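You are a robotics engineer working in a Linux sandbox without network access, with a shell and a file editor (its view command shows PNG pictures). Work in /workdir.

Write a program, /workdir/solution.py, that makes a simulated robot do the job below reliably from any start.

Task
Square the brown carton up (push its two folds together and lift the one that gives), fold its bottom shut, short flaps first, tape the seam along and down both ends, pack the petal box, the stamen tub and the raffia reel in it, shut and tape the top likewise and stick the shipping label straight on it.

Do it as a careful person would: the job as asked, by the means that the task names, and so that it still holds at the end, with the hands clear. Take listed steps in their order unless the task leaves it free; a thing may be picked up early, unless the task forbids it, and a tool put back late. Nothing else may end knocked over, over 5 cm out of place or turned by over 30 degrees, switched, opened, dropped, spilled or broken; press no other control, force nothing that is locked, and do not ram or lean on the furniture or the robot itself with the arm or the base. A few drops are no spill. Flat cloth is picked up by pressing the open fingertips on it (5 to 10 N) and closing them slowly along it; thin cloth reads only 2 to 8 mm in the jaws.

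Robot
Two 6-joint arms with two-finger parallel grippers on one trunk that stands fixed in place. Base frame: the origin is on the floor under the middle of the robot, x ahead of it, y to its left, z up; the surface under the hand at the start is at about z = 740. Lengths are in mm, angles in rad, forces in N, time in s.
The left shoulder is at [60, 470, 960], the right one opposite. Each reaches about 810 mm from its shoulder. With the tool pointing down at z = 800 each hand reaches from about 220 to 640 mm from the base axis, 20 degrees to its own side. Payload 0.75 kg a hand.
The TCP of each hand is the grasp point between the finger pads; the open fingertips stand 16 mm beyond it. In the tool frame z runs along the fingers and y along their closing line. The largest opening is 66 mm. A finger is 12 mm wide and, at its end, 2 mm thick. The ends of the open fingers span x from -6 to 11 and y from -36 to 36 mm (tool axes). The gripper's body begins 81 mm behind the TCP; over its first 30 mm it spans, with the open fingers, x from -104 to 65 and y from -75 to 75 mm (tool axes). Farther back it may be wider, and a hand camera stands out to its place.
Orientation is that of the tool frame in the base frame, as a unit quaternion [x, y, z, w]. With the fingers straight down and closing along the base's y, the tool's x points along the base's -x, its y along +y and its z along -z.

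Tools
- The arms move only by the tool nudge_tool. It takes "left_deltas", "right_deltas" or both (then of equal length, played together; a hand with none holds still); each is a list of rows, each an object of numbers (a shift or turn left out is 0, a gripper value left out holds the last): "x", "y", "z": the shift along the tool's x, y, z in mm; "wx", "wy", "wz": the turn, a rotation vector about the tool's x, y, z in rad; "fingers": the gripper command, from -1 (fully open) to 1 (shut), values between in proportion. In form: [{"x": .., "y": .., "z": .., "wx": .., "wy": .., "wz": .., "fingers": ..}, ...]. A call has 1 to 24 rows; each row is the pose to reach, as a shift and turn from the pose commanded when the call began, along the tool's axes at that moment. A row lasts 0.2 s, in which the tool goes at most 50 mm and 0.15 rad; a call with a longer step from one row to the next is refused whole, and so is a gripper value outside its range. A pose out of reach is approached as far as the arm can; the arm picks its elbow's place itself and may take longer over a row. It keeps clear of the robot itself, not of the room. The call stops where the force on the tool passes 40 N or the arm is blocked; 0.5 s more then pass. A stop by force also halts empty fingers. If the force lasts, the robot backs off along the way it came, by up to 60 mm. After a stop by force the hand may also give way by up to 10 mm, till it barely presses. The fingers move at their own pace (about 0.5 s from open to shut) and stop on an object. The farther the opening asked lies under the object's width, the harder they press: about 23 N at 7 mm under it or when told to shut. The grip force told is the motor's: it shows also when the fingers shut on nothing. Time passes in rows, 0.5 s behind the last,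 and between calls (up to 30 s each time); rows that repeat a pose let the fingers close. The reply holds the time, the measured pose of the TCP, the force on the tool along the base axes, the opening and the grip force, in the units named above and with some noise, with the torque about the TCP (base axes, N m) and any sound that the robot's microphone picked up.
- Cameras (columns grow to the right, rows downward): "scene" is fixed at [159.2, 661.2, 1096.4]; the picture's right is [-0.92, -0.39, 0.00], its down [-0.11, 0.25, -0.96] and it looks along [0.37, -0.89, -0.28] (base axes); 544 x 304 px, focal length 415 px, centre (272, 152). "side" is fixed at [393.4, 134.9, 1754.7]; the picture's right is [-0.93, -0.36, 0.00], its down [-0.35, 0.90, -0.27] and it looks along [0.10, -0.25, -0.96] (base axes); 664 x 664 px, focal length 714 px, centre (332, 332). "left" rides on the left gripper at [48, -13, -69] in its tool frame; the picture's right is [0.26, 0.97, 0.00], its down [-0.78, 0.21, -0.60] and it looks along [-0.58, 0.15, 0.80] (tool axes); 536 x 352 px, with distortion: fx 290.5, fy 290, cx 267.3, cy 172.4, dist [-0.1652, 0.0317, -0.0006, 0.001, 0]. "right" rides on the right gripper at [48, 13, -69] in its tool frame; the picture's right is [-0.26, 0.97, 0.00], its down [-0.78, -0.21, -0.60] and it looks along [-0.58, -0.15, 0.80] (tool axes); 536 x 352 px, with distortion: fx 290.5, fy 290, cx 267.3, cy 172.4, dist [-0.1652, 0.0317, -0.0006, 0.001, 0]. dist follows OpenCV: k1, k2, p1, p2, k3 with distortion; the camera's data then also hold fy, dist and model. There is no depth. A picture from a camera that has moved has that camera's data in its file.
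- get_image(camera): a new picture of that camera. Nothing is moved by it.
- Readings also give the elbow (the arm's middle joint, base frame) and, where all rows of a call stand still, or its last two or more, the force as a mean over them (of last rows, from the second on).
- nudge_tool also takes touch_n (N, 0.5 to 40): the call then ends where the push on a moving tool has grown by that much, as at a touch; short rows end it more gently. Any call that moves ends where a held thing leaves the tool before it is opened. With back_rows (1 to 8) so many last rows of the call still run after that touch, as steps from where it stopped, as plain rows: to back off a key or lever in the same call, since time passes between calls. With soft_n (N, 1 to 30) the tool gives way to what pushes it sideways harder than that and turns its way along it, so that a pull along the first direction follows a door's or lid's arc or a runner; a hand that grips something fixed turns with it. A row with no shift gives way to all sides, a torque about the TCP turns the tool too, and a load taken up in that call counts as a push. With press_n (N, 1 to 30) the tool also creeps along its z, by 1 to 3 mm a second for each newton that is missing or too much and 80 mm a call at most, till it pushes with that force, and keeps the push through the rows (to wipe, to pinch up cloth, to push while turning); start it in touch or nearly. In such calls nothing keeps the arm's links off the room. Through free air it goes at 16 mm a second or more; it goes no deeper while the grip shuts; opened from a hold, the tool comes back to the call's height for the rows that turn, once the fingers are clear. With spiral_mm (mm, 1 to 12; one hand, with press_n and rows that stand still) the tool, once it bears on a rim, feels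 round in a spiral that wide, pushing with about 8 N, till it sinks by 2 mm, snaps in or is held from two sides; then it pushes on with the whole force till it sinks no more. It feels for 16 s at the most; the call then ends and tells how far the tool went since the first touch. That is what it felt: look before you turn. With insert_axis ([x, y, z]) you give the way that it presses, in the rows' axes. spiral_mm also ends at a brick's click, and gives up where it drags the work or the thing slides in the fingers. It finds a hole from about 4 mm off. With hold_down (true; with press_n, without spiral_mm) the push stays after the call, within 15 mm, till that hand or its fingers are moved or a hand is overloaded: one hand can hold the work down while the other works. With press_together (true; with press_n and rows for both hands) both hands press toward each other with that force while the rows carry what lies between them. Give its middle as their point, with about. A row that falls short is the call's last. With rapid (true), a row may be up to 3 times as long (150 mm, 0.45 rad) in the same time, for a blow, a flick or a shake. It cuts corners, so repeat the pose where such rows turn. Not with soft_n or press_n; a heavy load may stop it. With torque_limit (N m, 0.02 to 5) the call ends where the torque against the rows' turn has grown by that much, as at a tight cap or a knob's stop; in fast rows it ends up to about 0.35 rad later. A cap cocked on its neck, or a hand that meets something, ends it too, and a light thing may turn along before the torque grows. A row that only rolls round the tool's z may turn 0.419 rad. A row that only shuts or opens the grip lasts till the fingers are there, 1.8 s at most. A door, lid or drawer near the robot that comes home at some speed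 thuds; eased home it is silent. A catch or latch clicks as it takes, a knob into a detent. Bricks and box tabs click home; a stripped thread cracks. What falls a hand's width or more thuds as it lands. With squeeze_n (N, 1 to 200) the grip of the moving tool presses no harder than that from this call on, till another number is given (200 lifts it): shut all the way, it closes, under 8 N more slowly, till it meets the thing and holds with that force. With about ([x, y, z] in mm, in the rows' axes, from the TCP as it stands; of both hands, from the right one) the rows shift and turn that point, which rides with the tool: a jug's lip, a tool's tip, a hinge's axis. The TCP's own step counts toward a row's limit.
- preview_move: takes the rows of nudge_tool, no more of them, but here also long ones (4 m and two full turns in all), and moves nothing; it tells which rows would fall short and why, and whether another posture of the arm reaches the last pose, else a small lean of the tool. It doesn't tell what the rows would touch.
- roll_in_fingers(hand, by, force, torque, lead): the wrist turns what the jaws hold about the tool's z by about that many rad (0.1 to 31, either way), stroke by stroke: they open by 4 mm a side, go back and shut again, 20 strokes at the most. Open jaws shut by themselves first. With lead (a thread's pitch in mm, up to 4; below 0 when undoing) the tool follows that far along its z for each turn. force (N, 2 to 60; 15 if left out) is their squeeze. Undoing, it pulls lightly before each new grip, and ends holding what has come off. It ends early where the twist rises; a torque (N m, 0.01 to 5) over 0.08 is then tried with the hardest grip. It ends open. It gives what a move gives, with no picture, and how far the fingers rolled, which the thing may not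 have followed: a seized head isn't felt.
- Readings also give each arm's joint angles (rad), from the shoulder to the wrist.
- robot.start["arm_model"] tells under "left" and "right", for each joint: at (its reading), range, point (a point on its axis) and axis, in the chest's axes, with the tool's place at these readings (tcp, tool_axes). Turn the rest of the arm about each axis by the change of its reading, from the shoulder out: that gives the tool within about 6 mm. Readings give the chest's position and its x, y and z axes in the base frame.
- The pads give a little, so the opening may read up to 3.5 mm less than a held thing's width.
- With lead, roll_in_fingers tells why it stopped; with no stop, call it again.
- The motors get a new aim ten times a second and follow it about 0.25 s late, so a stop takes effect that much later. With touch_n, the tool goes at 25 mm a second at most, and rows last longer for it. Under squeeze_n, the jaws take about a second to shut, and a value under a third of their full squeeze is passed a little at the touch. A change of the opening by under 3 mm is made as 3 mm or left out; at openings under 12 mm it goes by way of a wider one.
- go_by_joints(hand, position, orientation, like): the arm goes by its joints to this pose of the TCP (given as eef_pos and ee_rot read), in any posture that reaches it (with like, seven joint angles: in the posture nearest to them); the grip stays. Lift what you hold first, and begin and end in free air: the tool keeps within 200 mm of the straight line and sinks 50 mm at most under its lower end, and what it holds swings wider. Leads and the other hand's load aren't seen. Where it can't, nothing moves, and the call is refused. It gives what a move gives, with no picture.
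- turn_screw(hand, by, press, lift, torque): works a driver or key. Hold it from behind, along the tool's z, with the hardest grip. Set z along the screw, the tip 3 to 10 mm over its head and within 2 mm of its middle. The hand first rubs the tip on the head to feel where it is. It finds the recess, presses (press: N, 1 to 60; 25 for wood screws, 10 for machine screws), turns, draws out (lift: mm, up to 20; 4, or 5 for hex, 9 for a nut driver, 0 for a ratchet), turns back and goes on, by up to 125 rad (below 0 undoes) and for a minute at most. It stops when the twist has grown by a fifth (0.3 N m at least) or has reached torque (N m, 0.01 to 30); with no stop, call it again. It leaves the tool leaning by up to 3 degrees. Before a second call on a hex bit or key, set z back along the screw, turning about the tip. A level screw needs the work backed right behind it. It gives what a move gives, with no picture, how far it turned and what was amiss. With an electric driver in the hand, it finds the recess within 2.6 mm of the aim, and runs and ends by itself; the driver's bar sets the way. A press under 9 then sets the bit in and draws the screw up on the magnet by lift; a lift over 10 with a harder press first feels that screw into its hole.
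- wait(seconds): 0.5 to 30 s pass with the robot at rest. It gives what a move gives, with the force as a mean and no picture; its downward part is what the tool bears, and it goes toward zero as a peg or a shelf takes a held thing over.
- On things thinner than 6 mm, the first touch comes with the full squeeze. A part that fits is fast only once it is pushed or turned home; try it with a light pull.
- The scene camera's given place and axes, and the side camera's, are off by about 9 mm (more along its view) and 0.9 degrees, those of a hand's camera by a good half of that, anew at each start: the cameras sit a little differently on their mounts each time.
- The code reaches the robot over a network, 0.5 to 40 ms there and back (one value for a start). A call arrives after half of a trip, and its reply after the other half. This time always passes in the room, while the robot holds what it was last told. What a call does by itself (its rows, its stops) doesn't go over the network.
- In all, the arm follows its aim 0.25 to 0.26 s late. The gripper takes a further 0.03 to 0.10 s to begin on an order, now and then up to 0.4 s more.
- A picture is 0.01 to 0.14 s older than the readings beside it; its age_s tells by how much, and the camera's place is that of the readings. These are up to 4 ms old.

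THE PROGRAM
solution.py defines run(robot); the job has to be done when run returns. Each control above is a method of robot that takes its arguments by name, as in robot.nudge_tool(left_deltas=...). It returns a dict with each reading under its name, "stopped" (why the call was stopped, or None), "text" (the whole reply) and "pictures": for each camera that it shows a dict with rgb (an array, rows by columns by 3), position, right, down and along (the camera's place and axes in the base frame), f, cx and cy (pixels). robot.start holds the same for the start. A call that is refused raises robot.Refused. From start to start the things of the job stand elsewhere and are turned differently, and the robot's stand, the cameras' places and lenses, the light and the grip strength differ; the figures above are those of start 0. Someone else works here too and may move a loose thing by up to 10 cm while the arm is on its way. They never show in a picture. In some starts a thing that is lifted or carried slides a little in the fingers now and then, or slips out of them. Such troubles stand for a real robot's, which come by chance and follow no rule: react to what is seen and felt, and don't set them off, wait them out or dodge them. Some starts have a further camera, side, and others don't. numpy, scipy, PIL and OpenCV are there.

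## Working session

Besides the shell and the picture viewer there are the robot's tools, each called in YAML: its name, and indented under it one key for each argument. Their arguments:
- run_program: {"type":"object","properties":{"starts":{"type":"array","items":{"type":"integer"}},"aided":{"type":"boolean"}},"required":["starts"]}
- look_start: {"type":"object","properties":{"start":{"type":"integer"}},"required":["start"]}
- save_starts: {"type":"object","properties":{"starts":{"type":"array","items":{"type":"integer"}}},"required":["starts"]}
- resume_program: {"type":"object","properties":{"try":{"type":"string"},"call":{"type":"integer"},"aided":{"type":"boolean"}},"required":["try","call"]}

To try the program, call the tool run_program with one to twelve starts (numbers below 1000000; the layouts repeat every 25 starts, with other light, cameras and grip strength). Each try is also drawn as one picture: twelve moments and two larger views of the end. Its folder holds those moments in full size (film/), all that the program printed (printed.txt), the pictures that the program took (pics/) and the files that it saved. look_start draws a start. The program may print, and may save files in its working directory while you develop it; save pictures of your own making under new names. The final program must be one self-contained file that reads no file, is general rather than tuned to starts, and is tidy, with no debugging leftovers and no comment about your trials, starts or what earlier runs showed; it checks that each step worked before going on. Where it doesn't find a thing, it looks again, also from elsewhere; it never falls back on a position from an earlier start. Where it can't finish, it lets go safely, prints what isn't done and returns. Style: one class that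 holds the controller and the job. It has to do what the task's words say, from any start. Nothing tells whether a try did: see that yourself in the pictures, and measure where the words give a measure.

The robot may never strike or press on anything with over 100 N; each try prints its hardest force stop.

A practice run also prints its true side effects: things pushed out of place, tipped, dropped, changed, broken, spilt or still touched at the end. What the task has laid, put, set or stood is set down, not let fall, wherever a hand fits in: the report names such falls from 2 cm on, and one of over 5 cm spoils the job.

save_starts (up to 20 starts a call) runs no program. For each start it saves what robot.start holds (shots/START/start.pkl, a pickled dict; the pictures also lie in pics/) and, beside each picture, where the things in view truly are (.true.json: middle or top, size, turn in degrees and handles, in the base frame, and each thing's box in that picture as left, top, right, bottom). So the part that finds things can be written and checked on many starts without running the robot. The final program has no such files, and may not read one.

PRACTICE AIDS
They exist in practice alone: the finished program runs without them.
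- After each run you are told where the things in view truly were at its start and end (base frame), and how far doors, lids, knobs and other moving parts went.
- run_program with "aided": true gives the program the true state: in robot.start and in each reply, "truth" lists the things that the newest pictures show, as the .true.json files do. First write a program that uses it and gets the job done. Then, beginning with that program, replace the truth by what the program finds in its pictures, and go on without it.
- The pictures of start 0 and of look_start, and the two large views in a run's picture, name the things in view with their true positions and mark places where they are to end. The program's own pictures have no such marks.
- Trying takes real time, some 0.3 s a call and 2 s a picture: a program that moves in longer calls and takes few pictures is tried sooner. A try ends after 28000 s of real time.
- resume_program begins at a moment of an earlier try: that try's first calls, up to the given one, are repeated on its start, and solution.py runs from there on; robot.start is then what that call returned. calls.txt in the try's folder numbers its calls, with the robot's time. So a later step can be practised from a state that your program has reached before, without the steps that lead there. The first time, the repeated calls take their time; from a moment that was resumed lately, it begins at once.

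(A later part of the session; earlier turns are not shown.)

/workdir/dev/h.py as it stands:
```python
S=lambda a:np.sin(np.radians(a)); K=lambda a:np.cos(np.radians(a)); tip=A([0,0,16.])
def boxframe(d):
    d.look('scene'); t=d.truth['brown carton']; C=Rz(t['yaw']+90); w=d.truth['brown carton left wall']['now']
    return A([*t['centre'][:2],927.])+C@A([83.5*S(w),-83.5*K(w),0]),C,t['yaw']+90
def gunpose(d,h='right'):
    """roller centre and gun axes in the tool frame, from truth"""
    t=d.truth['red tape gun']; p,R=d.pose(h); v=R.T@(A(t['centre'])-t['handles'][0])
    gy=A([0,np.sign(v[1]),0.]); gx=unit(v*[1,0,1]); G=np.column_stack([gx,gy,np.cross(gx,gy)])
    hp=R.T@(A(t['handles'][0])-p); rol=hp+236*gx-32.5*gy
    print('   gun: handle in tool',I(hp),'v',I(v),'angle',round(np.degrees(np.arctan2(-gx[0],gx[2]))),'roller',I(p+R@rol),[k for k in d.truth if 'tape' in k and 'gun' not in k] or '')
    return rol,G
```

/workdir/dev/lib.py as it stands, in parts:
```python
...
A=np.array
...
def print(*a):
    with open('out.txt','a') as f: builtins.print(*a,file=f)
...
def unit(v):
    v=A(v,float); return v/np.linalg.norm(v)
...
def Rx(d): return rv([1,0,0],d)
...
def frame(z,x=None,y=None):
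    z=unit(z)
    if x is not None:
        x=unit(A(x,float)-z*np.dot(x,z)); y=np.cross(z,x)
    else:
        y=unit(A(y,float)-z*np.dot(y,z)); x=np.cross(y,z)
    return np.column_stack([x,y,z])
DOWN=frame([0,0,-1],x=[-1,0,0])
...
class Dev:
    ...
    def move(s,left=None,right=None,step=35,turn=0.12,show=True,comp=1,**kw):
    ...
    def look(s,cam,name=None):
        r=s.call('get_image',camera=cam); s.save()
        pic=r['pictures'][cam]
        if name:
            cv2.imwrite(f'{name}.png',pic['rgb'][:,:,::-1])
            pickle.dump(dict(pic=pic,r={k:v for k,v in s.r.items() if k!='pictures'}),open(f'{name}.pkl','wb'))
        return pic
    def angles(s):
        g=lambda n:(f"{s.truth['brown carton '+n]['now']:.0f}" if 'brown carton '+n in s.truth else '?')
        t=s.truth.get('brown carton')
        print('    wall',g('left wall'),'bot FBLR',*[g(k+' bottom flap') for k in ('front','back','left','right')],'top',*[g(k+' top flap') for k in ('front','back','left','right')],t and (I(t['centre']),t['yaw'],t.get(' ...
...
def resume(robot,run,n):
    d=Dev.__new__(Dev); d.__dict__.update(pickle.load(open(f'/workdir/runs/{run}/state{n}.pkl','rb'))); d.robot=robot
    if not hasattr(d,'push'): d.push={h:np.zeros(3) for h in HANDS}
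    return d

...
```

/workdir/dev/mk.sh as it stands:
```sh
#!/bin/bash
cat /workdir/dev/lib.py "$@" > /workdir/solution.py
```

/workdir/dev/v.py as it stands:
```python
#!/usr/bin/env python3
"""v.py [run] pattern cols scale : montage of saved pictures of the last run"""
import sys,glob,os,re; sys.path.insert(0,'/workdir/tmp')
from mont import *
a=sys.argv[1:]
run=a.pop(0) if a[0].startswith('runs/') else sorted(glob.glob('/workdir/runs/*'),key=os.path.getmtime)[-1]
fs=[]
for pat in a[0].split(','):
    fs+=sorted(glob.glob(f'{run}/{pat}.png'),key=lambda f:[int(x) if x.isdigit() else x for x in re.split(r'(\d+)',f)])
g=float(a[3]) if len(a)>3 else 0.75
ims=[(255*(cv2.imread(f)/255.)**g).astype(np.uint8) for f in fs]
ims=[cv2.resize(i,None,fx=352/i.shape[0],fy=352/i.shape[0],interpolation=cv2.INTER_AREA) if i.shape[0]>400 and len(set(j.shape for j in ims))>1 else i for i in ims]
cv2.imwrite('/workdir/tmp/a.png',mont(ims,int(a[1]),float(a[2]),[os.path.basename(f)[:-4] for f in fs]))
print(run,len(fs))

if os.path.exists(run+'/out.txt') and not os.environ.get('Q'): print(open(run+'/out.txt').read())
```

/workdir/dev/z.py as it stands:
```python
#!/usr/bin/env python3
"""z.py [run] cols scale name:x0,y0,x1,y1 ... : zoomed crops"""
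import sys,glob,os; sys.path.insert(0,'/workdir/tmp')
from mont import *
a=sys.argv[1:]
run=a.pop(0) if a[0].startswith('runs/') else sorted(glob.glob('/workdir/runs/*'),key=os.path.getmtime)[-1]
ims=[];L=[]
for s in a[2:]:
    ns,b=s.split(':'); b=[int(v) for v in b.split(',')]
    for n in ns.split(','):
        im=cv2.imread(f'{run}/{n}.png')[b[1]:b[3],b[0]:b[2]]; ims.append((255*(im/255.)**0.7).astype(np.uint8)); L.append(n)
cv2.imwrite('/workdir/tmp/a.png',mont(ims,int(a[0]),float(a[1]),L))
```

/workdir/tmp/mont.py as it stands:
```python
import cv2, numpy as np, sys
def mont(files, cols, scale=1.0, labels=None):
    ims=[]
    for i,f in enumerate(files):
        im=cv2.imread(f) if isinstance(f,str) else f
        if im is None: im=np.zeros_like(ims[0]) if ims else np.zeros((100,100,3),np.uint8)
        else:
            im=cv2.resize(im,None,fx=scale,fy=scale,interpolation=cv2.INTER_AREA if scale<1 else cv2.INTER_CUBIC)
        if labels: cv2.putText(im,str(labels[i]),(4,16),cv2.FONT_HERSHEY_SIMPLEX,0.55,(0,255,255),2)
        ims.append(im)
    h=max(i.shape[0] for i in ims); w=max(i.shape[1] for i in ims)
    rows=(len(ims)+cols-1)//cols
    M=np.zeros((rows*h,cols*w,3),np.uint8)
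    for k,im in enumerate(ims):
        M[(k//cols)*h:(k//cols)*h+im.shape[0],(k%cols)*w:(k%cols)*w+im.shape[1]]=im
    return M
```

View /workdir/tmp/a.png

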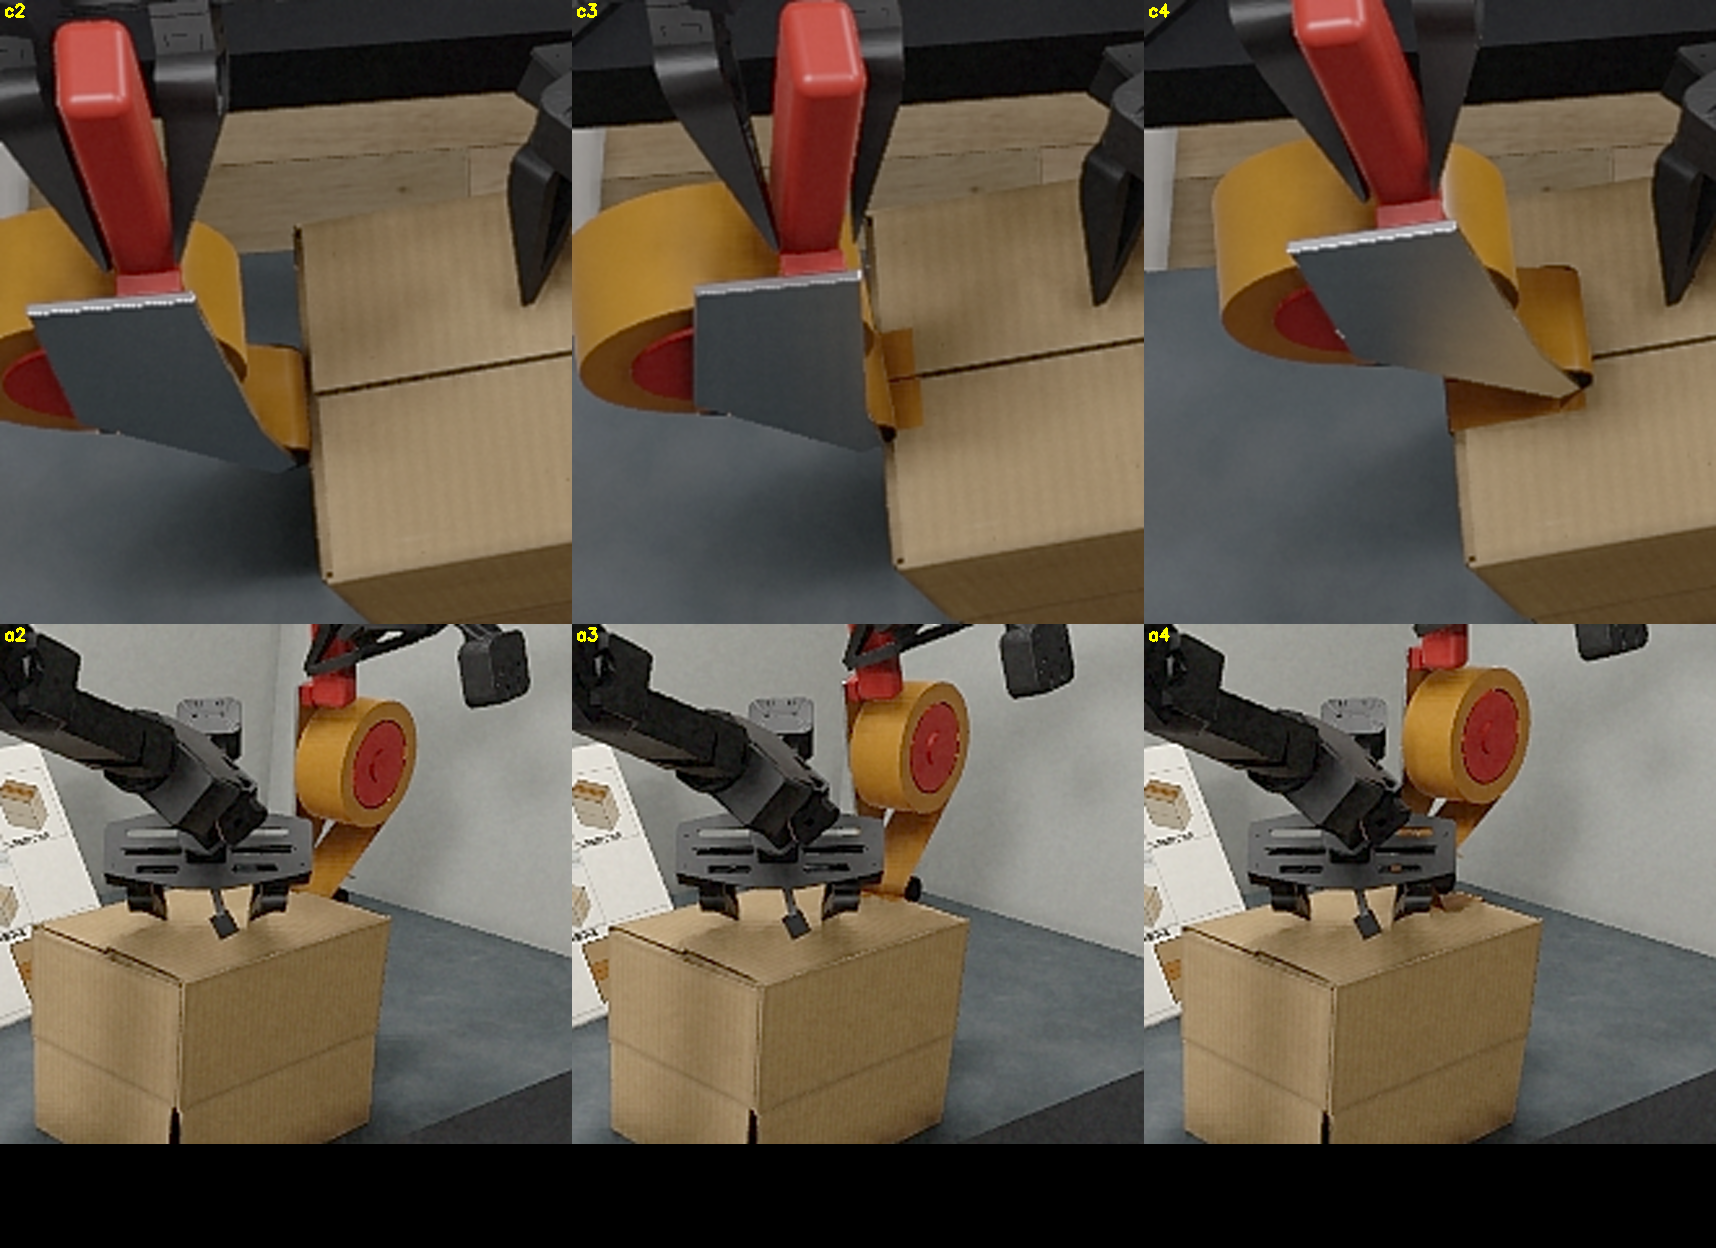

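```bash
cd /workdir
python3 - <<'E'
import pickle,numpy as np
L=pickle.load(open('tmp/layouts.pkl','rb'))
f=lambda t:('%d,%d'%tuple(t['centre'][:2])+'/%d'%t['yaw']).ljust(14) if t else '-'.ljust(14)
print('   carton        feeder        label         reel          tub           petal         leaflet')
for i in sorted(range(25),key=lambda i:L[i]['brown carton']['centre'][1]):
    print('%2d'%i,*[f(L[i].get(k)) for k in ('brown carton','label feeder','shipping label','raffia reel','stamen tub','petal box','carton leaflet')],sep='')
E
grep -h -o "[^']*leant[^']*" runs/*/out.txt | sort | uniq -c; grep -l "leant" runs/*/out.txt;  grep -h -o "[^']*robot's body[^']*" runs/*/out.txt | sort | uniq -c; ls tmp
```

```text
   carton        feeder        label         reel          tub           petal         leaflet
 5434,-282/-63  616,55/-89    590,54/-89    495,5/-96     506,104/-87   373,84/-75    -             
18388,-218/-90  528,119/-88   503,118/-88   427,90/-92    401,213/-102  321,102/-147  751,-230/-90  
 2435,-215/-90  575,55/-90    549,55/-90    425,15/-90    425,115/-90   303,22/111    -             
16403,-209/-60  541,60/-89    515,60/-89    391,-3/-89    433,101/-90   317,122/140   757,-319/-83  
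15500,-205/-105 654,135/-109  630,144/-109  485,91/-95    462,167/-88   368,117/111   -             
20489,-201/-79  661,139/-108  636,147/-108  532,41/-78    502,156/-113  418,42/-170   -             
 6499,-199/-75  588,56/-89    562,56/-89    483,28/-87    474,130/-70   378,9/-88     -             
 8395,-196/-91  -             535,145/-112  400,84/-88    408,180/-94   302,76/-77    -             
23531,-194/-94  607,100/-60   585,87/-60    475,39/-101   474,159/-74   375,174/-63   -             
 0514,-193/-102 641,105/-88   615,104/-88   535,112/-92   497,229/-86   454,122/-87   -             
 4481,-191/-87  557,146/-56   535,132/-56   428,103/-81   429,209/-80   329,209/-116  -             
 7458,-187/-89  592,88/-70    567,79/-70    391,57/-75    453,169/-104  320,163/-93   -             
 3535,-165/-90  -             649,105/-90   525,65/-90    525,165/-90   419,85/-38    -             
19385,-165/-90  525,105/-90   499,105/-90   375,65/-90    375,165/-90   304,60/82     720,-225/-90  
14447,-156/-88  604,130/-98   579,133/-98   452,108/-62   452,214/-97   325,169/121   -             
17507,-146/-96  598,161/-77   573,155/-77   468,142/-73   475,244/-120  370,206/87    -             
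21452,-134/-65  551,122/-103  525,128/-103  426,85/-104   422,165/-99   323,82/-92    -             
 1392,-128/-73  -             582,106/-65   439,83/-80    459,186/-103  318,168/165   -             
10485,-115/-90  625,155/-90   599,155/-90   475,115/-90   475,215/-90   375,160/-90   -             
24435,-107/-82  612,192/-96   586,195/-96   448,132/-106  497,254/-88   359,204/-75   -             
13484,-89/-86   606,140/-53   585,124/-53   480,81/-98    475,215/-90   368,180/-25   -             
12476,-81/-79   578,155/-100  553,159/-100  455,192/-85   442,265/-89   322,149/53    805,-189/-82  
11516,-50/-86   647,198/-103  622,204/-103  496,138/-93   525,265/-90   415,263/158   -             
 9433,-36/-104  583,296/-118  560,308/-118  442,235/-84   453,343/-90   319,286/-106  776,-47/-77   
22435,-15/-90   575,255/-90   549,255/-90   425,215/-90   425,315/-90   327,303/-109  -             
      1 the left wrist leant on something, up to 10 N
      1 the left wrist leant on something, up to 5 N
      5 the left wrist leant on something, up to 6 N
      2 the left wrist leant on something, up to 7 N
      3 the left wrist leant on something, up to 8 N
runs/009_start9/out.txt
runs/010_start9/out.txt
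      1   TEXT 67 ["right hand out of reach, approached as far as the arm can: row 2 (row 2: the arm would meet the robot's body; short by 3.0 mm and 0.0 rad)"]
      1   TEXT 69 ["right hand out of reach, approached as far as the arm can: row 1 (row 1: the arm would meet the robot's body; short by 12.0 mm and 0.0 rad)"]
      1 [230, -200, 776] right hand would fall short: row 2 (row 2: the arm would meet the robot's body; short by 11.0 mm and 0.0 rad; no clear posture reaches the last pose from here; it does with the tool turned by [-0.192, 0.192, 0.0] rad about the base axes) [
a.png
b.png
fit.py
fit2.py
fit3.py
fit4.py
fric.py
layouts.pkl
m1.png
m2.png
mont.py
ortho.py
t.py
t1.py
tab.py
```

```bash
cd /workdir; cat > dev/e27.py <<'E'
def run(robot):
    d=resume(robot,'044_start9',234)
    c,C,th=boxframe(d)
    gx=A([-S(55),0,K(55)]); gy=A([0,1,0.]); G=np.column_stack([gx,gy,np.cross(gx,gy)]); rol=A([15,9,-24])+236*gx-32.5*unit([0,1,0.])+A([0,-20,0])
    def P(y,z,phi,x=0):
        W=C@Rx(-phi)@frame([-1,0,0],x=[0,0,-1]); R=W@G.T
        return (c+C@A([x,y,z])-R@rol,R)
    def L(n): d.look('scene',f'a{n}'); d.look('side',f'c{n}'); gunpose(d); d.angles()
    d.push['right']=C@A([0,2,6.]); d.move(right=[P(-125,40,10)],step=5); L(0)
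    d.push['left']=A([0,0,-12.]); d.move(left=(d.aim['left'][0]+C@A([0,85,0]),None),step=6); 
    d.push['right']=C@A([0,5,5.]); d.move(right=[P(-90,40,25),P(-50,40,25)],step=5); L(1)
    d.push['right']=C@A([0,3,-2.]); d.move(right=[P(-50,10,25)],step=5); L(2)
    d.move(right=[P(-10,10,25)],step=5); L(3)
    d.push['left']*=0; d.move(left=(d.aim['left'][0]+C@A([0,30,40]),None),step=6); L(4)
    d.push['right']=C@A([0,2,4.]); d.move(right=[P(-10,40,25)],step=5); L(5)
E
dev/mk.sh dev/h.py dev/e27.py; V=1 python3 dev/mock.py 044_start9 234 | grep -v TEXT | head -3
```

```text
mock ok
[236] r p=425,-246,1183 e=4,-4,2 F=0,0,0 w=22.6 g=24
   gun: handle in tool -21,-23,-1 v -75,16,55 angle 54 roller 419,-249,925 
```

resume_program:
  try: "044_start9"
  call: 234
  aided: true

```text
start 9: the program ran to its end; ended at 304 s after 21 calls; force stops 0; side effects: tape gun is still touched; picture: runs/045_start9/film.png
truly, at the start (base frame, mm): brown carton middle [433.0, -36.0, 742.0], turned -104.0 degrees; petal box middle [319.0, 286.0, 760.0], turned -106.0 degrees; brown carton inside top [390.0, -25.0, 828.0], turned -104.0 degrees; stamen tub middle [453.0, 343.0, 769.0], turned -90.0 degrees; raffia reel middle [442.0, 235.0, 765.0], turned -84.0 degrees; shipping label middle [560.0, 308.0, 815.0], turned -118.0 degrees; brown carton left bottom flap middle [354.0, 19.0, 749.0], turned to 0.0 degrees (shut 90.0, open 0.0); brown carton front bottom flap middle [342.0, -14.0, 742.0], turned to 0.0 degrees (shut 90.0, open 0.0); brown carton left wall middle [441.0, -2.0, 749.0], turned to 2.0 degrees (shut 90.0, open 0.0); brown carton back bottom flap middle [302.0, -179.0, 752.0], turned to 0.0 degrees (shut 90.0, open 0.0); brown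 carton back wall middle [393.0, -201.0, 752.0], turned to 178.0 degrees (shut 90.0, open 0.0); brown carton left top flap middle [529.0, -23.0, 749.0], turned to 0.0 degrees (shut 90.0, open 0.0); brown carton front top flap middle [524.0, -58.0, 742.0], turned to 0.0 degrees (shut 90.0, open 0.0); brown carton back top flap middle [484.0, -223.0, 752.0], turned to 0.0 degrees (shut 90.0, open 0.0); label feeder middle [583.0, 296.0, 777.0], turned -118.0 degrees; carton leaflet middle [776.0, -47.0, 873.0], turned -77.0 degrees
truly, at the end (base frame, mm): brown carton middle [313.0, -120.0, 876.0], turned -85.0 degrees; petal box middle [319.0, 286.0, 760.0], turned -106.0 degrees; brown carton inside top [399.0, -112.0, 921.0], turned -85.0 degrees; stamen tub middle [453.0, 343.0, 769.0], turned -90.0 degrees; raffia reel middle [440.0, 237.0, 765.0], turned -85.0 degrees; shipping label middle [560.0, 308.0, 815.0], turned -118.0 degrees; brown carton left bottom flap middle [392.0, -33.0, 923.0], turned to 90.0 degrees (shut 90.0, open 0.0); red tape gun middle [404.0, -115.0, 1120.0], turned -82.0 degrees; brown carton left wall middle [388.0, 10.0, 876.0], turned to 90.3 degrees (shut 90.0, open 0.0); brown carton front bottom flap middle [356.0, -116.0, 927.0], turned to 90.3 degrees (shut 90.0, open 0.0); brown carton back bottom flap middle [443.0, -107.0, 927.0], turned to 90.3 degrees (shut 90.0, open 0.0); brown carton left top flap middle [388.0, 10.0, 787.0], turned to 0.0 degrees (shut 90.0, open 0.0); brown carton back wall middle [486.0, -103.0, 876.0], turned to 89.7 degrees (shut 90.0, open 0.0); brown carton right bottom flap middle [407.0, -190.0, 923.0], turned to 90.0 degrees (shut 90.0, open 0.0); brown carton front top flap middle [312.0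, -120.0, 783.0], turned to -0.9 degrees (shut 90.0, open 0.0); brown carton back top flap middle [485.0, -103.0, 783.0], turned to 1.7 degrees (shut 90.0, open 0.0)
truly, parts that move: brown carton left bottom flap turns from 90 (shut) to 0 (open) degrees: 0 at the start, 0 to 90 on the way, 90 at the end; brown carton front bottom flap turns from 90 (shut) to 0 (open) degrees: 0 at the start, 0 to 90.3 on the way, 90.3 at the end; brown carton left wall turns from 90 (shut) to 0 (open) degrees: 2 at the start, 2 to 90.3 on the way, 90.3 at the end; brown carton back bottom flap turns from 90 (shut) to 0 (open) degrees: 0 at the start, 0 to 90.3 on the way, 90.3 at the end; brown carton back wall turns from 90 (shut) to 0 (open) degrees: 178 at the start, 89.7 to 178 on the way, 89.7 at the end; brown carton left top flap turns from 90 (shut) to 0 (open) degrees: 0 at the start, 0 to 0 on the way, 0 at the end; brown carton front top flap turns from 90 (shut) to 0 (open) degrees: 0 at the start, -3.6 to 0 on the way, -0.9 at the end; brown carton back top flap turns from 90 (shut) to 0 (open) degrees: 0 at the start, 0 to 4.4 on the way, 1.7 at the end
```

```bash
cd /workdir; Q= python3 dev/v.py 'a0' 1 1; python3 dev/z.py 6 1.3 c0,c1,c2,c3,c4,c5:60,160,310,420 a0,a1,a2,a3,a4,a5:230,0,480,200
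```

```text
/workdir/runs/045_start9 1
[236] r p=422,-240,1182 e=1,3,1 F=0,0,-9 w=22.0 g=24
   gun: handle in tool 17,4,-24 v -76,12,57 angle 53 roller 422,-249,972 
    wall 90 bot FBLR 88 90 90 90 top -3 4 0 1 ('316,-120,876', -85.0, 90)
[239] l p=376,-24,952 e=-1,-1,13 F=2,-6,14
[241] r p=406,-107,1176 e=-4,5,1 F=-4,-9,-10 w=22.0 g=24
   gun: handle in tool 15,1,-19 v -76,14,56 angle 54 roller 412,-166,970 
    wall 90 bot FBLR 87 90 90 90 top -2 3 0 1 ('314,-120,876', -85.0, 90)
  TEXT 244 ['heard: snap, rip']
[244] r p=406,-109,1149 e=-5,3,3 F=4,9,7 w=22.0 g=24
   gun: handle in tool 14,1,-18 v -76,14,55 angle 54 roller 409,-173,942 
    wall 90 bot FBLR 90 90 90 90 top -2 3 0 1 ('314,-120,876', -85.0, 90)
  TEXT 247 ['heard: rip']
[247] r p=405,-72,1148 e=-2,0,3 F=-3,-10,-2 w=22.0 g=24
   gun: handle in tool 15,2,-18 v -76,14,56 angle 54 roller 411,-137,942 
    wall 90 bot FBLR 90 90 90 90 top -2 2 0 1 ('314,-120,876', -85.0, 90)
[250] l p=374,8,975 e=0,0,-5 F=4,-7,-1
   gun: handle in tool 15,1,-18 v -76,14,55 angle 54 roller 411,-136,942 
    wall 90 bot FBLR 90 90 90 90 top -1 2 0 1 ('314,-120,876', -85.0, 90)
[253] r p=403,-72,1177 e=-4,0,2 F=-3,-11,-11 w=21.8 g=24
   gun: handle in tool 16,1,-18 v -76,14,55 angle 54 roller 409,-132,971 
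    wall 90 bot FBLR 90 90 90 90 top -1 2 0 1 ('313,-120,876', -85.0, 90)
```

View /workdir/tmp/a.png

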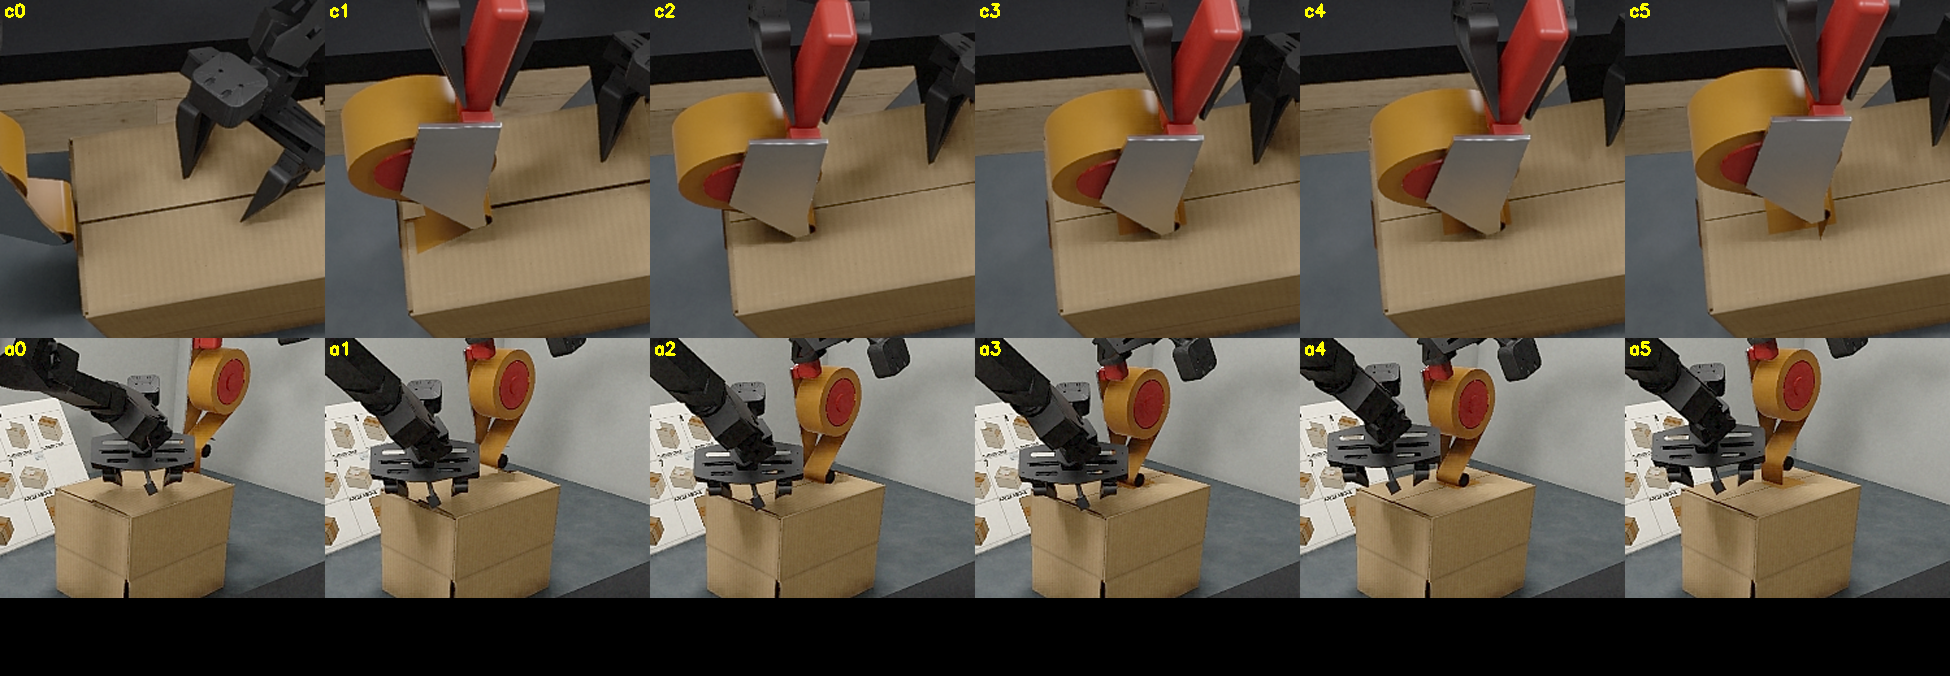

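```bash
cd /workdir; cat > dev/e28.py <<'E'
def run(robot):
    d=resume(robot,'045_start9',249)
    c,C,th=boxframe(d)
    gx=A([-S(55),0,K(55)]); gy=A([0,1,0.]); G=np.column_stack([gx,gy,np.cross(gx,gy)]); rol=A([15,9,-24])+236*gx-32.5*unit([0,1,0.])+A([0,-10,0])
    def P(y,z,phi,x=0):
        W=C@Rx(-phi)@frame([-1,0,0],x=[0,0,-1]); R=W@G.T
        return (c+C@A([x,y,z])-R@rol,R)
    def L(n): d.look('scene',f'a{n}'); d.look('side',f'c{n}'); gunpose(d)
    d.push['right']=C@A([0,2,2.])
    for k,phi in enumerate((0,-15,-30)):
        d.move(right=[P(-15,12,phi)],step=8,turn=0.05)
    L(0)
    d.move(right=[P(-5,22,-35)],step=5,turn=0.05); L(1)
    d.move(right=[P(0,25,-50)],step=5,turn=0.05); L(2)
    d.move(right=[P(0,60,-50)],step=5,turn=0.05); L(3)
    d.move(right=[P(0,110,-50)],step=8,turn=0.05); L(4)
    d.move(right=[P(-30,170,-50)],step=8,turn=0.05); L(5)
E
dev/mk.sh dev/h.py dev/e28.py; V=1 python3 dev/mock.py 045_start9 249 | grep -v TEXT | head -8
```

```text
mock ok
[251] r p=411,-170,1167 e=-1,-11,18 F=0,0,0 w=22.0 g=24
[252] r p=416,-223,1151 e=-1,-10,18 F=0,0,0 w=22.0 g=24
[253] r p=421,-269,1122 e=0,-9,18 F=0,0,0 w=22.0 g=24
   gun: handle in tool -53,-201,35 v -33,86,23 angle 55 roller 389,83,982 
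[256] r p=421,-273,1120 e=0,-9,18 F=0,0,0 w=22.0 g=24
   gun: handle in tool -68,-199,45 v -27,90,19 angle 55 roller 387,98,996 
[259] r p=428,-300,1066 e=4,-7,4 F=0,0,0 w=22.0 g=24
```

resume_program:
  try: "045_start9"
  call: 249
  aided: true

```text
start 9: the program crashed; ended at 309 s after 12 calls; force stops 0; side effects: carton left bottom is still touched; carton back bottom is still touched; carton front bottom is still touched; tape gun is still touched; picture: runs/046_start9/film.png
truly, at the start (base frame, mm): brown carton middle [433.0, -36.0, 742.0], turned -104.0 degrees; petal box middle [319.0, 286.0, 760.0], turned -106.0 degrees; brown carton inside top [390.0, -25.0, 828.0], turned -104.0 degrees; stamen tub middle [453.0, 343.0, 769.0], turned -90.0 degrees; raffia reel middle [442.0, 235.0, 765.0], turned -84.0 degrees; shipping label middle [560.0, 308.0, 815.0], turned -118.0 degrees; brown carton left bottom flap middle [354.0, 19.0, 749.0], turned to 0.0 degrees (shut 90.0, open 0.0); brown carton front bottom flap middle [342.0, -14.0, 742.0], turned to 0.0 degrees (shut 90.0, open 0.0); brown carton left wall middle [441.0, -2.0, 749.0], turned to 2.0 degrees (shut 90.0, open 0.0); brown carton back bottom flap middle [302.0, -179.0, 752.0], turned to 0.0 degrees (shut 90.0, open 0.0); brown carton back wall middle [393.0, -201.0, 752.0], turned to 178.0 degrees (shut 90.0, open 0.0); brown carton left top flap middle [529.0, -23.0, 749.0], turned to 0.0 degrees (shut 90.0, open 0.0); brown carton front top flap middle [524.0, -58.0, 742.0], turned to 0.0 degrees (shut 90.0, open 0.0); brown carton back top flap middle [484.0, -223.0, 752.0], turned to 0.0 degrees (shut 90.0, open 0.0); label feeder middle [583.0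, 296.0, 777.0], turned -118.0 degrees; carton leaflet middle [776.0, -47.0, 873.0], turned -77.0 degrees
truly, at the end (base frame, mm): brown carton middle [313.0, -120.0, 876.0], turned -85.0 degrees; petal box middle [319.0, 286.0, 760.0], turned -106.0 degrees; brown carton inside top [399.0, -112.0, 921.0], turned -85.0 degrees; stamen tub middle [453.0, 343.0, 769.0], turned -90.0 degrees; raffia reel middle [440.0, 237.0, 765.0], turned -85.0 degrees; shipping label middle [560.0, 308.0, 815.0], turned -118.0 degrees; brown carton left bottom flap middle [392.0, -33.0, 923.0], turned to 90.0 degrees (shut 90.0, open 0.0); brown carton left wall middle [388.0, 10.0, 876.0], turned to 90.2 degrees (shut 90.0, open 0.0); red tape gun middle [423.0, -267.0, 1029.0], turned 87.0 degrees; brown carton front bottom flap middle [355.0, -116.0, 927.0], turned to 90.2 degrees (shut 90.0, open 0.0); brown carton back bottom flap middle [442.0, -107.0, 927.0], turned to 90.2 degrees (shut 90.0, open 0.0); brown carton back wall middle [485.0, -103.0, 876.0], turned to 89.8 degrees (shut 90.0, open 0.0); brown carton left top flap middle [388.0, 10.0, 786.0], turned to 0.0 degrees (shut 90.0, open 0.0); brown carton right bottom flap middle [406.0, -190.0, 923.0], turned to 90.0 degrees (shut 90.0, open 0.0); brown carton front top flap middle [312.0, -120.0, 783.0], turned to -0.6 degrees (shut 90.0, open 0.0); brown carton back top flap middle [484.0, -103.0, 783.0], turned to 1.4 degrees (shut 90.0, open 0.0)
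truly, parts that move: brown carton left bottom flap turns from 90 (shut) to 0 (open) degrees: 0 at the start, 0 to 90 on the way, 90 at the end; brown carton front bottom flap turns from 90 (shut) to 0 (open) degrees: 0 at the start, 0 to 90.3 on the way, 90.2 at the end; brown carton left wall turns from 90 (shut) to 0 (open) degrees: 2 at the start, 2 to 90.3 on the way, 90.2 at the end; brown carton back bottom flap turns from 90 (shut) to 0 (open) degrees: 0 at the start, 0 to 90.3 on the way, 90.2 at the end; brown carton back wall turns from 90 (shut) to 0 (open) degrees: 178 at the start, 89.7 to 178 on the way, 89.8 at the end; brown carton left top flap turns from 90 (shut) to 0 (open) degrees: 0 at the start, 0 to 0 on the way, 0 at the end; brown carton front top flap turns from 90 (shut) to 0 (open) degrees: 0 at the start, -3 to 0 on the way, -0.6 at the end; brown carton back top flap turns from 90 (shut) to 0 (open) degrees: 0 at the start, 0 to 3.8 on the way, 1.4 at the end
Traceback (most recent call last):
  File "solution.py", line 224, in run
    d.move(right=[P(0,60,-50)],step=5,turn=0.05); L(3)
    ~~~~~~^^^^^^^^^^^^^^^^^^^^^^^^^^^^^^^^^^^^^^
  File "solution.py", line 88, in move
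    assert q is not None and (q>LO).all() and (q<HI).all(),('reach',h,aim[0],q)
           ^^^^^^^^^^^^^^^^^^^^^^^^^^^^^^^^^^^^^^^^^^^^^^^
AssertionError: ('reach', 'right', array([ 422.2, -283.1, 1077.7]), array([ 0.4, -0.4,  2.3,  0.9,  0.2,  3.1]))
```

```bash
cd /workdir; Q= python3 dev/v.py 'a0' 1 1; python3 dev/z.py 6 1.3 c0,c1,c2,c3,c4,c5:0,160,250,420 a0,a1,a2,a3,a4,a5:290,0,540,200
```

```text
/workdir/runs/046_start9 1
[251] r p=412,-158,1146 e=0,2,-3 F=4,8,-1 w=22.0 g=24
[252] r p=417,-211,1130 e=0,2,-3 F=3,7,-3 w=22.0 g=24
[253] r p=422,-260,1102 e=1,0,-2 F=5,5,-2 w=22.0 g=24
   gun: handle in tool 30,9,-32 v -74,11,59 angle 51 roller 416,-146,944 
[256] r p=422,-263,1100 e=0,1,-2 F=7,4,-2 w=22.0 g=24
   gun: handle in tool 33,9,-32 v -74,10,59 angle 52 roller 416,-137,954 
  TEXT 259 ['right hand out of reach, approached as far as the arm can: row 8 (row 8: joint 6 at its end (1 is at the shoulder); short by 9.0 mm and 0.035 rad)']
[259] r p=422,-281,1074 e=0,0,0 F=4,5,-3 w=22.0 g=24
   gun: handle in tool 40,10,-35 v -72,12,62 angle 49 roller 426,-135,962 
[ WARN:0@0.039] global loadsave.cpp:275 findDecoder imread_('/workdir/runs/046_start9/c3.png'): can't open/read file: check file path/integrity
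Traceback (most recent call last):
  File "/workdir/dev/z.py", line 11, in <module>
    im=cv2.imread(f'{run}/{n}.png')[b[1]:b[3],b[0]:b[2]]; ims.append((255*(im/255.)**0.7).astype(np.uint8)); L.append(n)
       ~~~~~~~~~~~~~~~~~~~~~~~~~~~~^^^^^^^^^^^^^^^^^^^^^
TypeError: 'NoneType' object is not subscriptable
```

View /workdir/tmp/a.png

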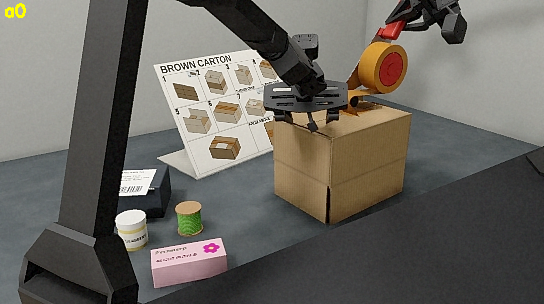

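```bash
cd /workdir; python3 dev/z.py 3 2 c0,c1,c2:0,160,250,420 a0,a1,a2:290,0,540,200; cp tmp/a.png tmp/b.png; cat > dev/e29.py <<'E'
def run(robot):
    d=resume(robot,'046_start9',261)
    def L(n): d.look('scene',f'a{n}'); d.look('side',f'c{n}'); gunpose(d)
    p,R=d.aim['right']; d.push['right']=A([0,2,4.])
    for k,v in enumerate(([0,25,0],[0,35,25],[0,35,55],[0,35,85],[0,35,125],[0,35,170])):
        d.move(right=(p+v,R),step=6); L(k)
E
dev/mk.sh dev/h.py dev/e29.py; V=1 python3 dev/mock.py 046_start9 261 | grep -v TEXT | head -8
```

```text
mock ok
[262] r p=425,-253,1075 e=3,3,1 F=0,0,0 w=22.0 g=24
   gun: handle in tool 53,30,-50 v -72,12,62 angle 49 roller 426,-135,962 
[265] r p=420,-246,1113 e=-1,1,14 F=0,0,0 w=22.0 g=24
   gun: handle in tool 39,62,-35 v -73,14,60 angle 50 roller 424,-133,965 
[268] r p=419,-246,1143 e=-2,0,14 F=0,0,0 w=22.0 g=24
   gun: handle in tool 23,83,-22 v -73,14,60 angle 50 roller 424,-132,965 
[271] r p=419,-246,1173 e=-3,0,14 F=0,0,0 w=22.0 g=24
```

View /workdir/tmp/b.png

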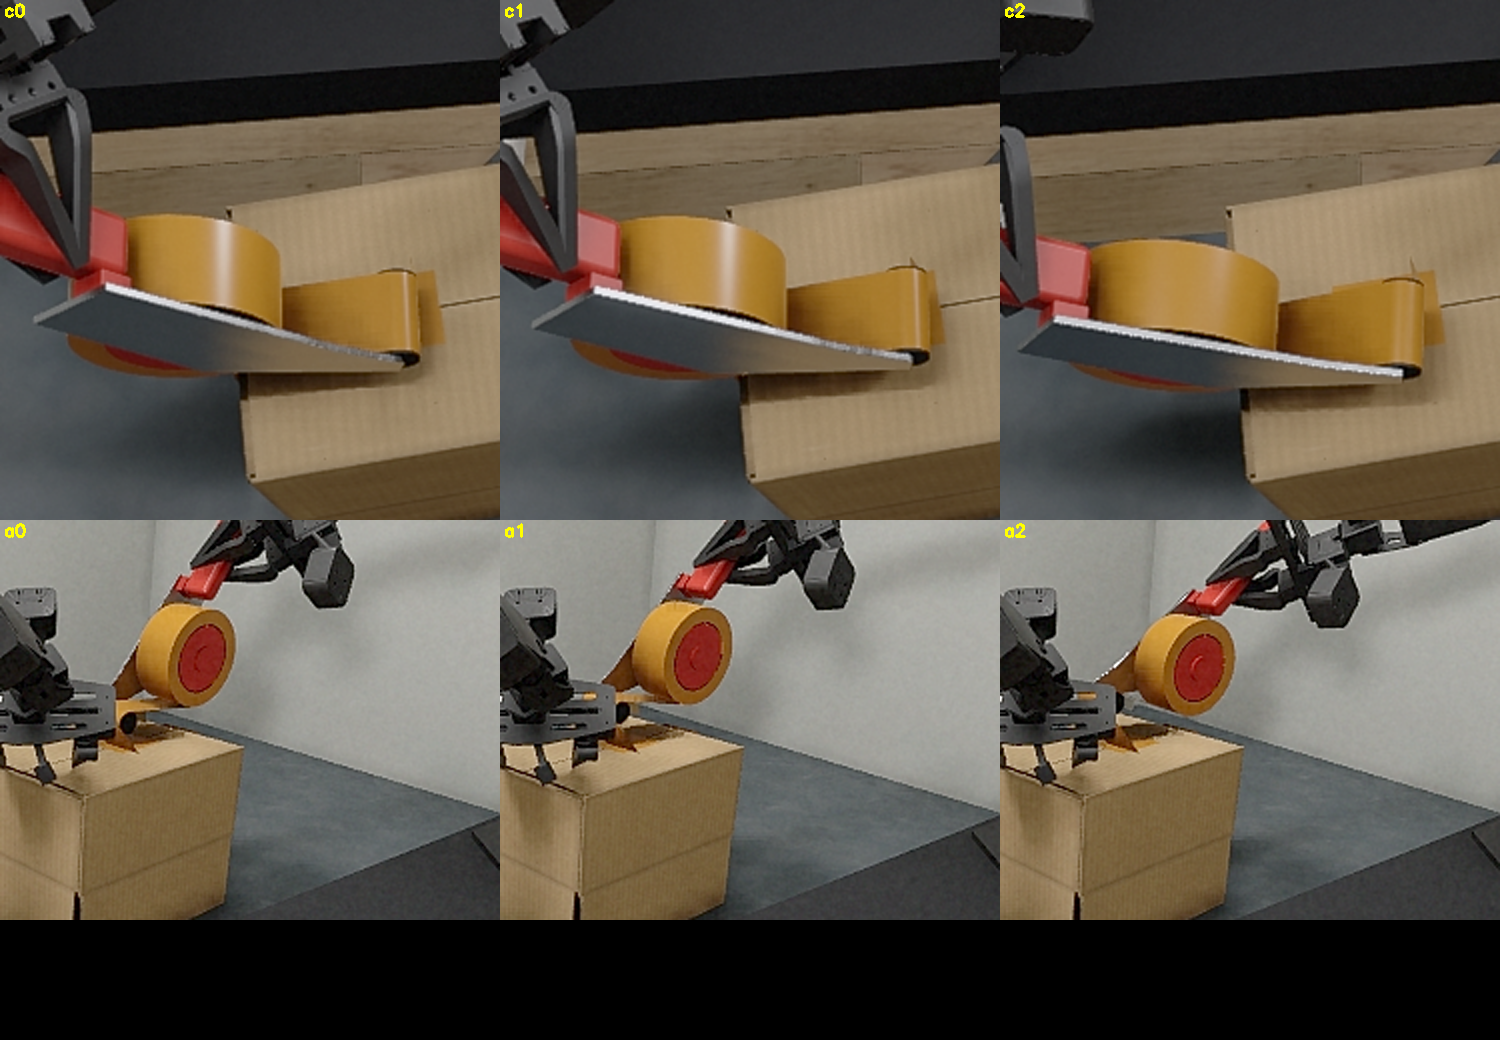

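resume_program:
  try: "046_start9"
  call: 261
  aided: true

```text
start 9: the program ran to its end; ended at 320 s after 18 calls; force stops 0; side effects: carton left bottom is still touched; carton back bottom is still touched; carton front bottom is still touched; tape gun is still touched; picture: runs/047_start9/film.png
truly, at the start (base frame, mm): brown carton middle [433.0, -36.0, 742.0], turned -104.0 degrees; petal box middle [319.0, 286.0, 760.0], turned -106.0 degrees; brown carton inside top [390.0, -25.0, 828.0], turned -104.0 degrees; stamen tub middle [453.0, 343.0, 769.0], turned -90.0 degrees; raffia reel middle [442.0, 235.0, 765.0], turned -84.0 degrees; shipping label middle [560.0, 308.0, 815.0], turned -118.0 degrees; brown carton left bottom flap middle [354.0, 19.0, 749.0], turned to 0.0 degrees (shut 90.0, open 0.0); brown carton front bottom flap middle [342.0, -14.0, 742.0], turned to 0.0 degrees (shut 90.0, open 0.0); brown carton left wall middle [441.0, -2.0, 749.0], turned to 2.0 degrees (shut 90.0, open 0.0); brown carton back bottom flap middle [302.0, -179.0, 752.0], turned to 0.0 degrees (shut 90.0, open 0.0); brown carton back wall middle [393.0, -201.0, 752.0], turned to 178.0 degrees (shut 90.0, open 0.0); brown carton left top flap middle [529.0, -23.0, 749.0], turned to 0.0 degrees (shut 90.0, open 0.0); brown carton front top flap middle [524.0, -58.0, 742.0], turned to 0.0 degrees (shut 90.0, open 0.0); brown carton back top flap middle [484.0, -223.0, 752.0], turned to 0.0 degrees (shut 90.0, open 0.0); label feeder middle [583.0, 296.0, 777.0], turned -118.0 degrees; carton leaflet middle [776.0, -47.0, 873.0], turned -77.0 degrees
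truly, at the end (base frame, mm): brown carton middle [312.0, -120.0, 876.0], turned -85.0 degrees; petal box middle [319.0, 286.0, 760.0], turned -106.0 degrees; brown carton inside top [399.0, -112.0, 921.0], turned -85.0 degrees; stamen tub middle [453.0, 343.0, 769.0], turned -90.0 degrees; raffia reel middle [440.0, 237.0, 765.0], turned -85.0 degrees; shipping label middle [560.0, 308.0, 815.0], turned -118.0 degrees; brown carton left bottom flap middle [392.0, -33.0, 923.0], turned to 89.9 degrees (shut 90.0, open 0.0); brown carton left wall middle [388.0, 10.0, 876.0], turned to 90.2 degrees (shut 90.0, open 0.0); red tape gun middle [409.0, -217.0, 1198.0], turned 91.0 degrees; brown carton front bottom flap middle [355.0, -116.0, 927.0], turned to 90.2 degrees (shut 90.0, open 0.0); brown carton back bottom flap middle [442.0, -107.0, 927.0], turned to 90.1 degrees (shut 90.0, open 0.0); brown carton back wall middle [485.0, -103.0, 876.0], turned to 89.8 degrees (shut 90.0, open 0.0); brown carton left top flap middle [388.0, 10.0, 786.0], turned to 0.0 degrees (shut 90.0, open 0.0); brown carton right bottom flap middle [406.0, -190.0, 923.0], turned to 89.9 degrees (shut 90.0, open 0.0); brown carton front top flap middle [312.0, -120.0, 783.0], turned to -0.6 degrees (shut 90.0, open 0.0); brown carton back top flap middle [484.0, -103.0, 783.0], turned to 1.4 degrees (shut 90.0, open 0.0)
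truly, parts that move: brown carton left bottom flap turns from 90 (shut) to 0 (open) degrees: 0 at the start, 0 to 90 on the way, 89.9 at the end; brown carton front bottom flap turns from 90 (shut) to 0 (open) degrees: 0 at the start, 0 to 90.3 on the way, 90.2 at the end; brown carton left wall turns from 90 (shut) to 0 (open) degrees: 2 at the start, 2 to 90.3 on the way, 90.2 at the end; brown carton back bottom flap turns from 90 (shut) to 0 (open) degrees: 0 at the start, 0 to 90.3 on the way, 90.1 at the end; brown carton back wall turns from 90 (shut) to 0 (open) degrees: 178 at the start, 89.7 to 178 on the way, 89.8 at the end; brown carton left top flap turns from 90 (shut) to 0 (open) degrees: 0 at the start, 0 to 0 on the way, 0 at the end; brown carton front top flap turns from 90 (shut) to 0 (open) degrees: 0 at the start, -1.5 to 0 on the way, -0.6 at the end; brown carton back top flap turns from 90 (shut) to 0 (open) degrees: 0 at the start, 0 to 2.3 on the way, 1.4 at the end
```

```bash
cd /workdir; Q= python3 dev/v.py 'a0' 1 1; python3 dev/z.py 6 1.3 c0,c1,c2,c3,c4,c5:0,160,250,420 a0,a1,a2,a3,a4,a5:290,0,540,200
```

```text
/workdir/runs/047_start9 1
[262] r p=420,-258,1075 e=-2,-2,1 F=-7,-3,-6 w=22.0 g=24
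   gun: handle in tool 37,9,-34 v -71,11,61 angle 50 roller 421,-114,955 
[265] r p=419,-247,1100 e=-3,0,1 F=2,0,-10 w=22.0 g=24
   gun: handle in tool 36,8,-33 v -72,11,60 angle 50 roller 417,-101,979 
  TEXT 268 ['heard: snap']
[268] r p=418,-245,1129 e=-4,1,0 F=2,1,-10 w=22.0 g=24
   gun: handle in tool 35,7,-33 v -73,10,60 angle 51 roller 414,-98,1008 
[271] r p=418,-244,1158 e=-4,2,-1 F=1,1,-9 w=22.0 g=24
   gun: handle in tool 34,7,-33 v -73,10,60 angle 51 roller 413,-96,1037 
[274] r p=416,-243,1201 e=-6,3,2 F=-2,-1,-9 w=22.0 g=24
   gun: handle in tool 32,5,-33 v -74,11,58 angle 52 roller 407,-93,1081 
[277] r p=416,-241,1245 e=-6,5,1 F=-5,-4,-10 w=22.0 g=24
   gun: handle in tool 31,3,-32 v -75,11,58 angle 52 roller 403,-88,1125 
```

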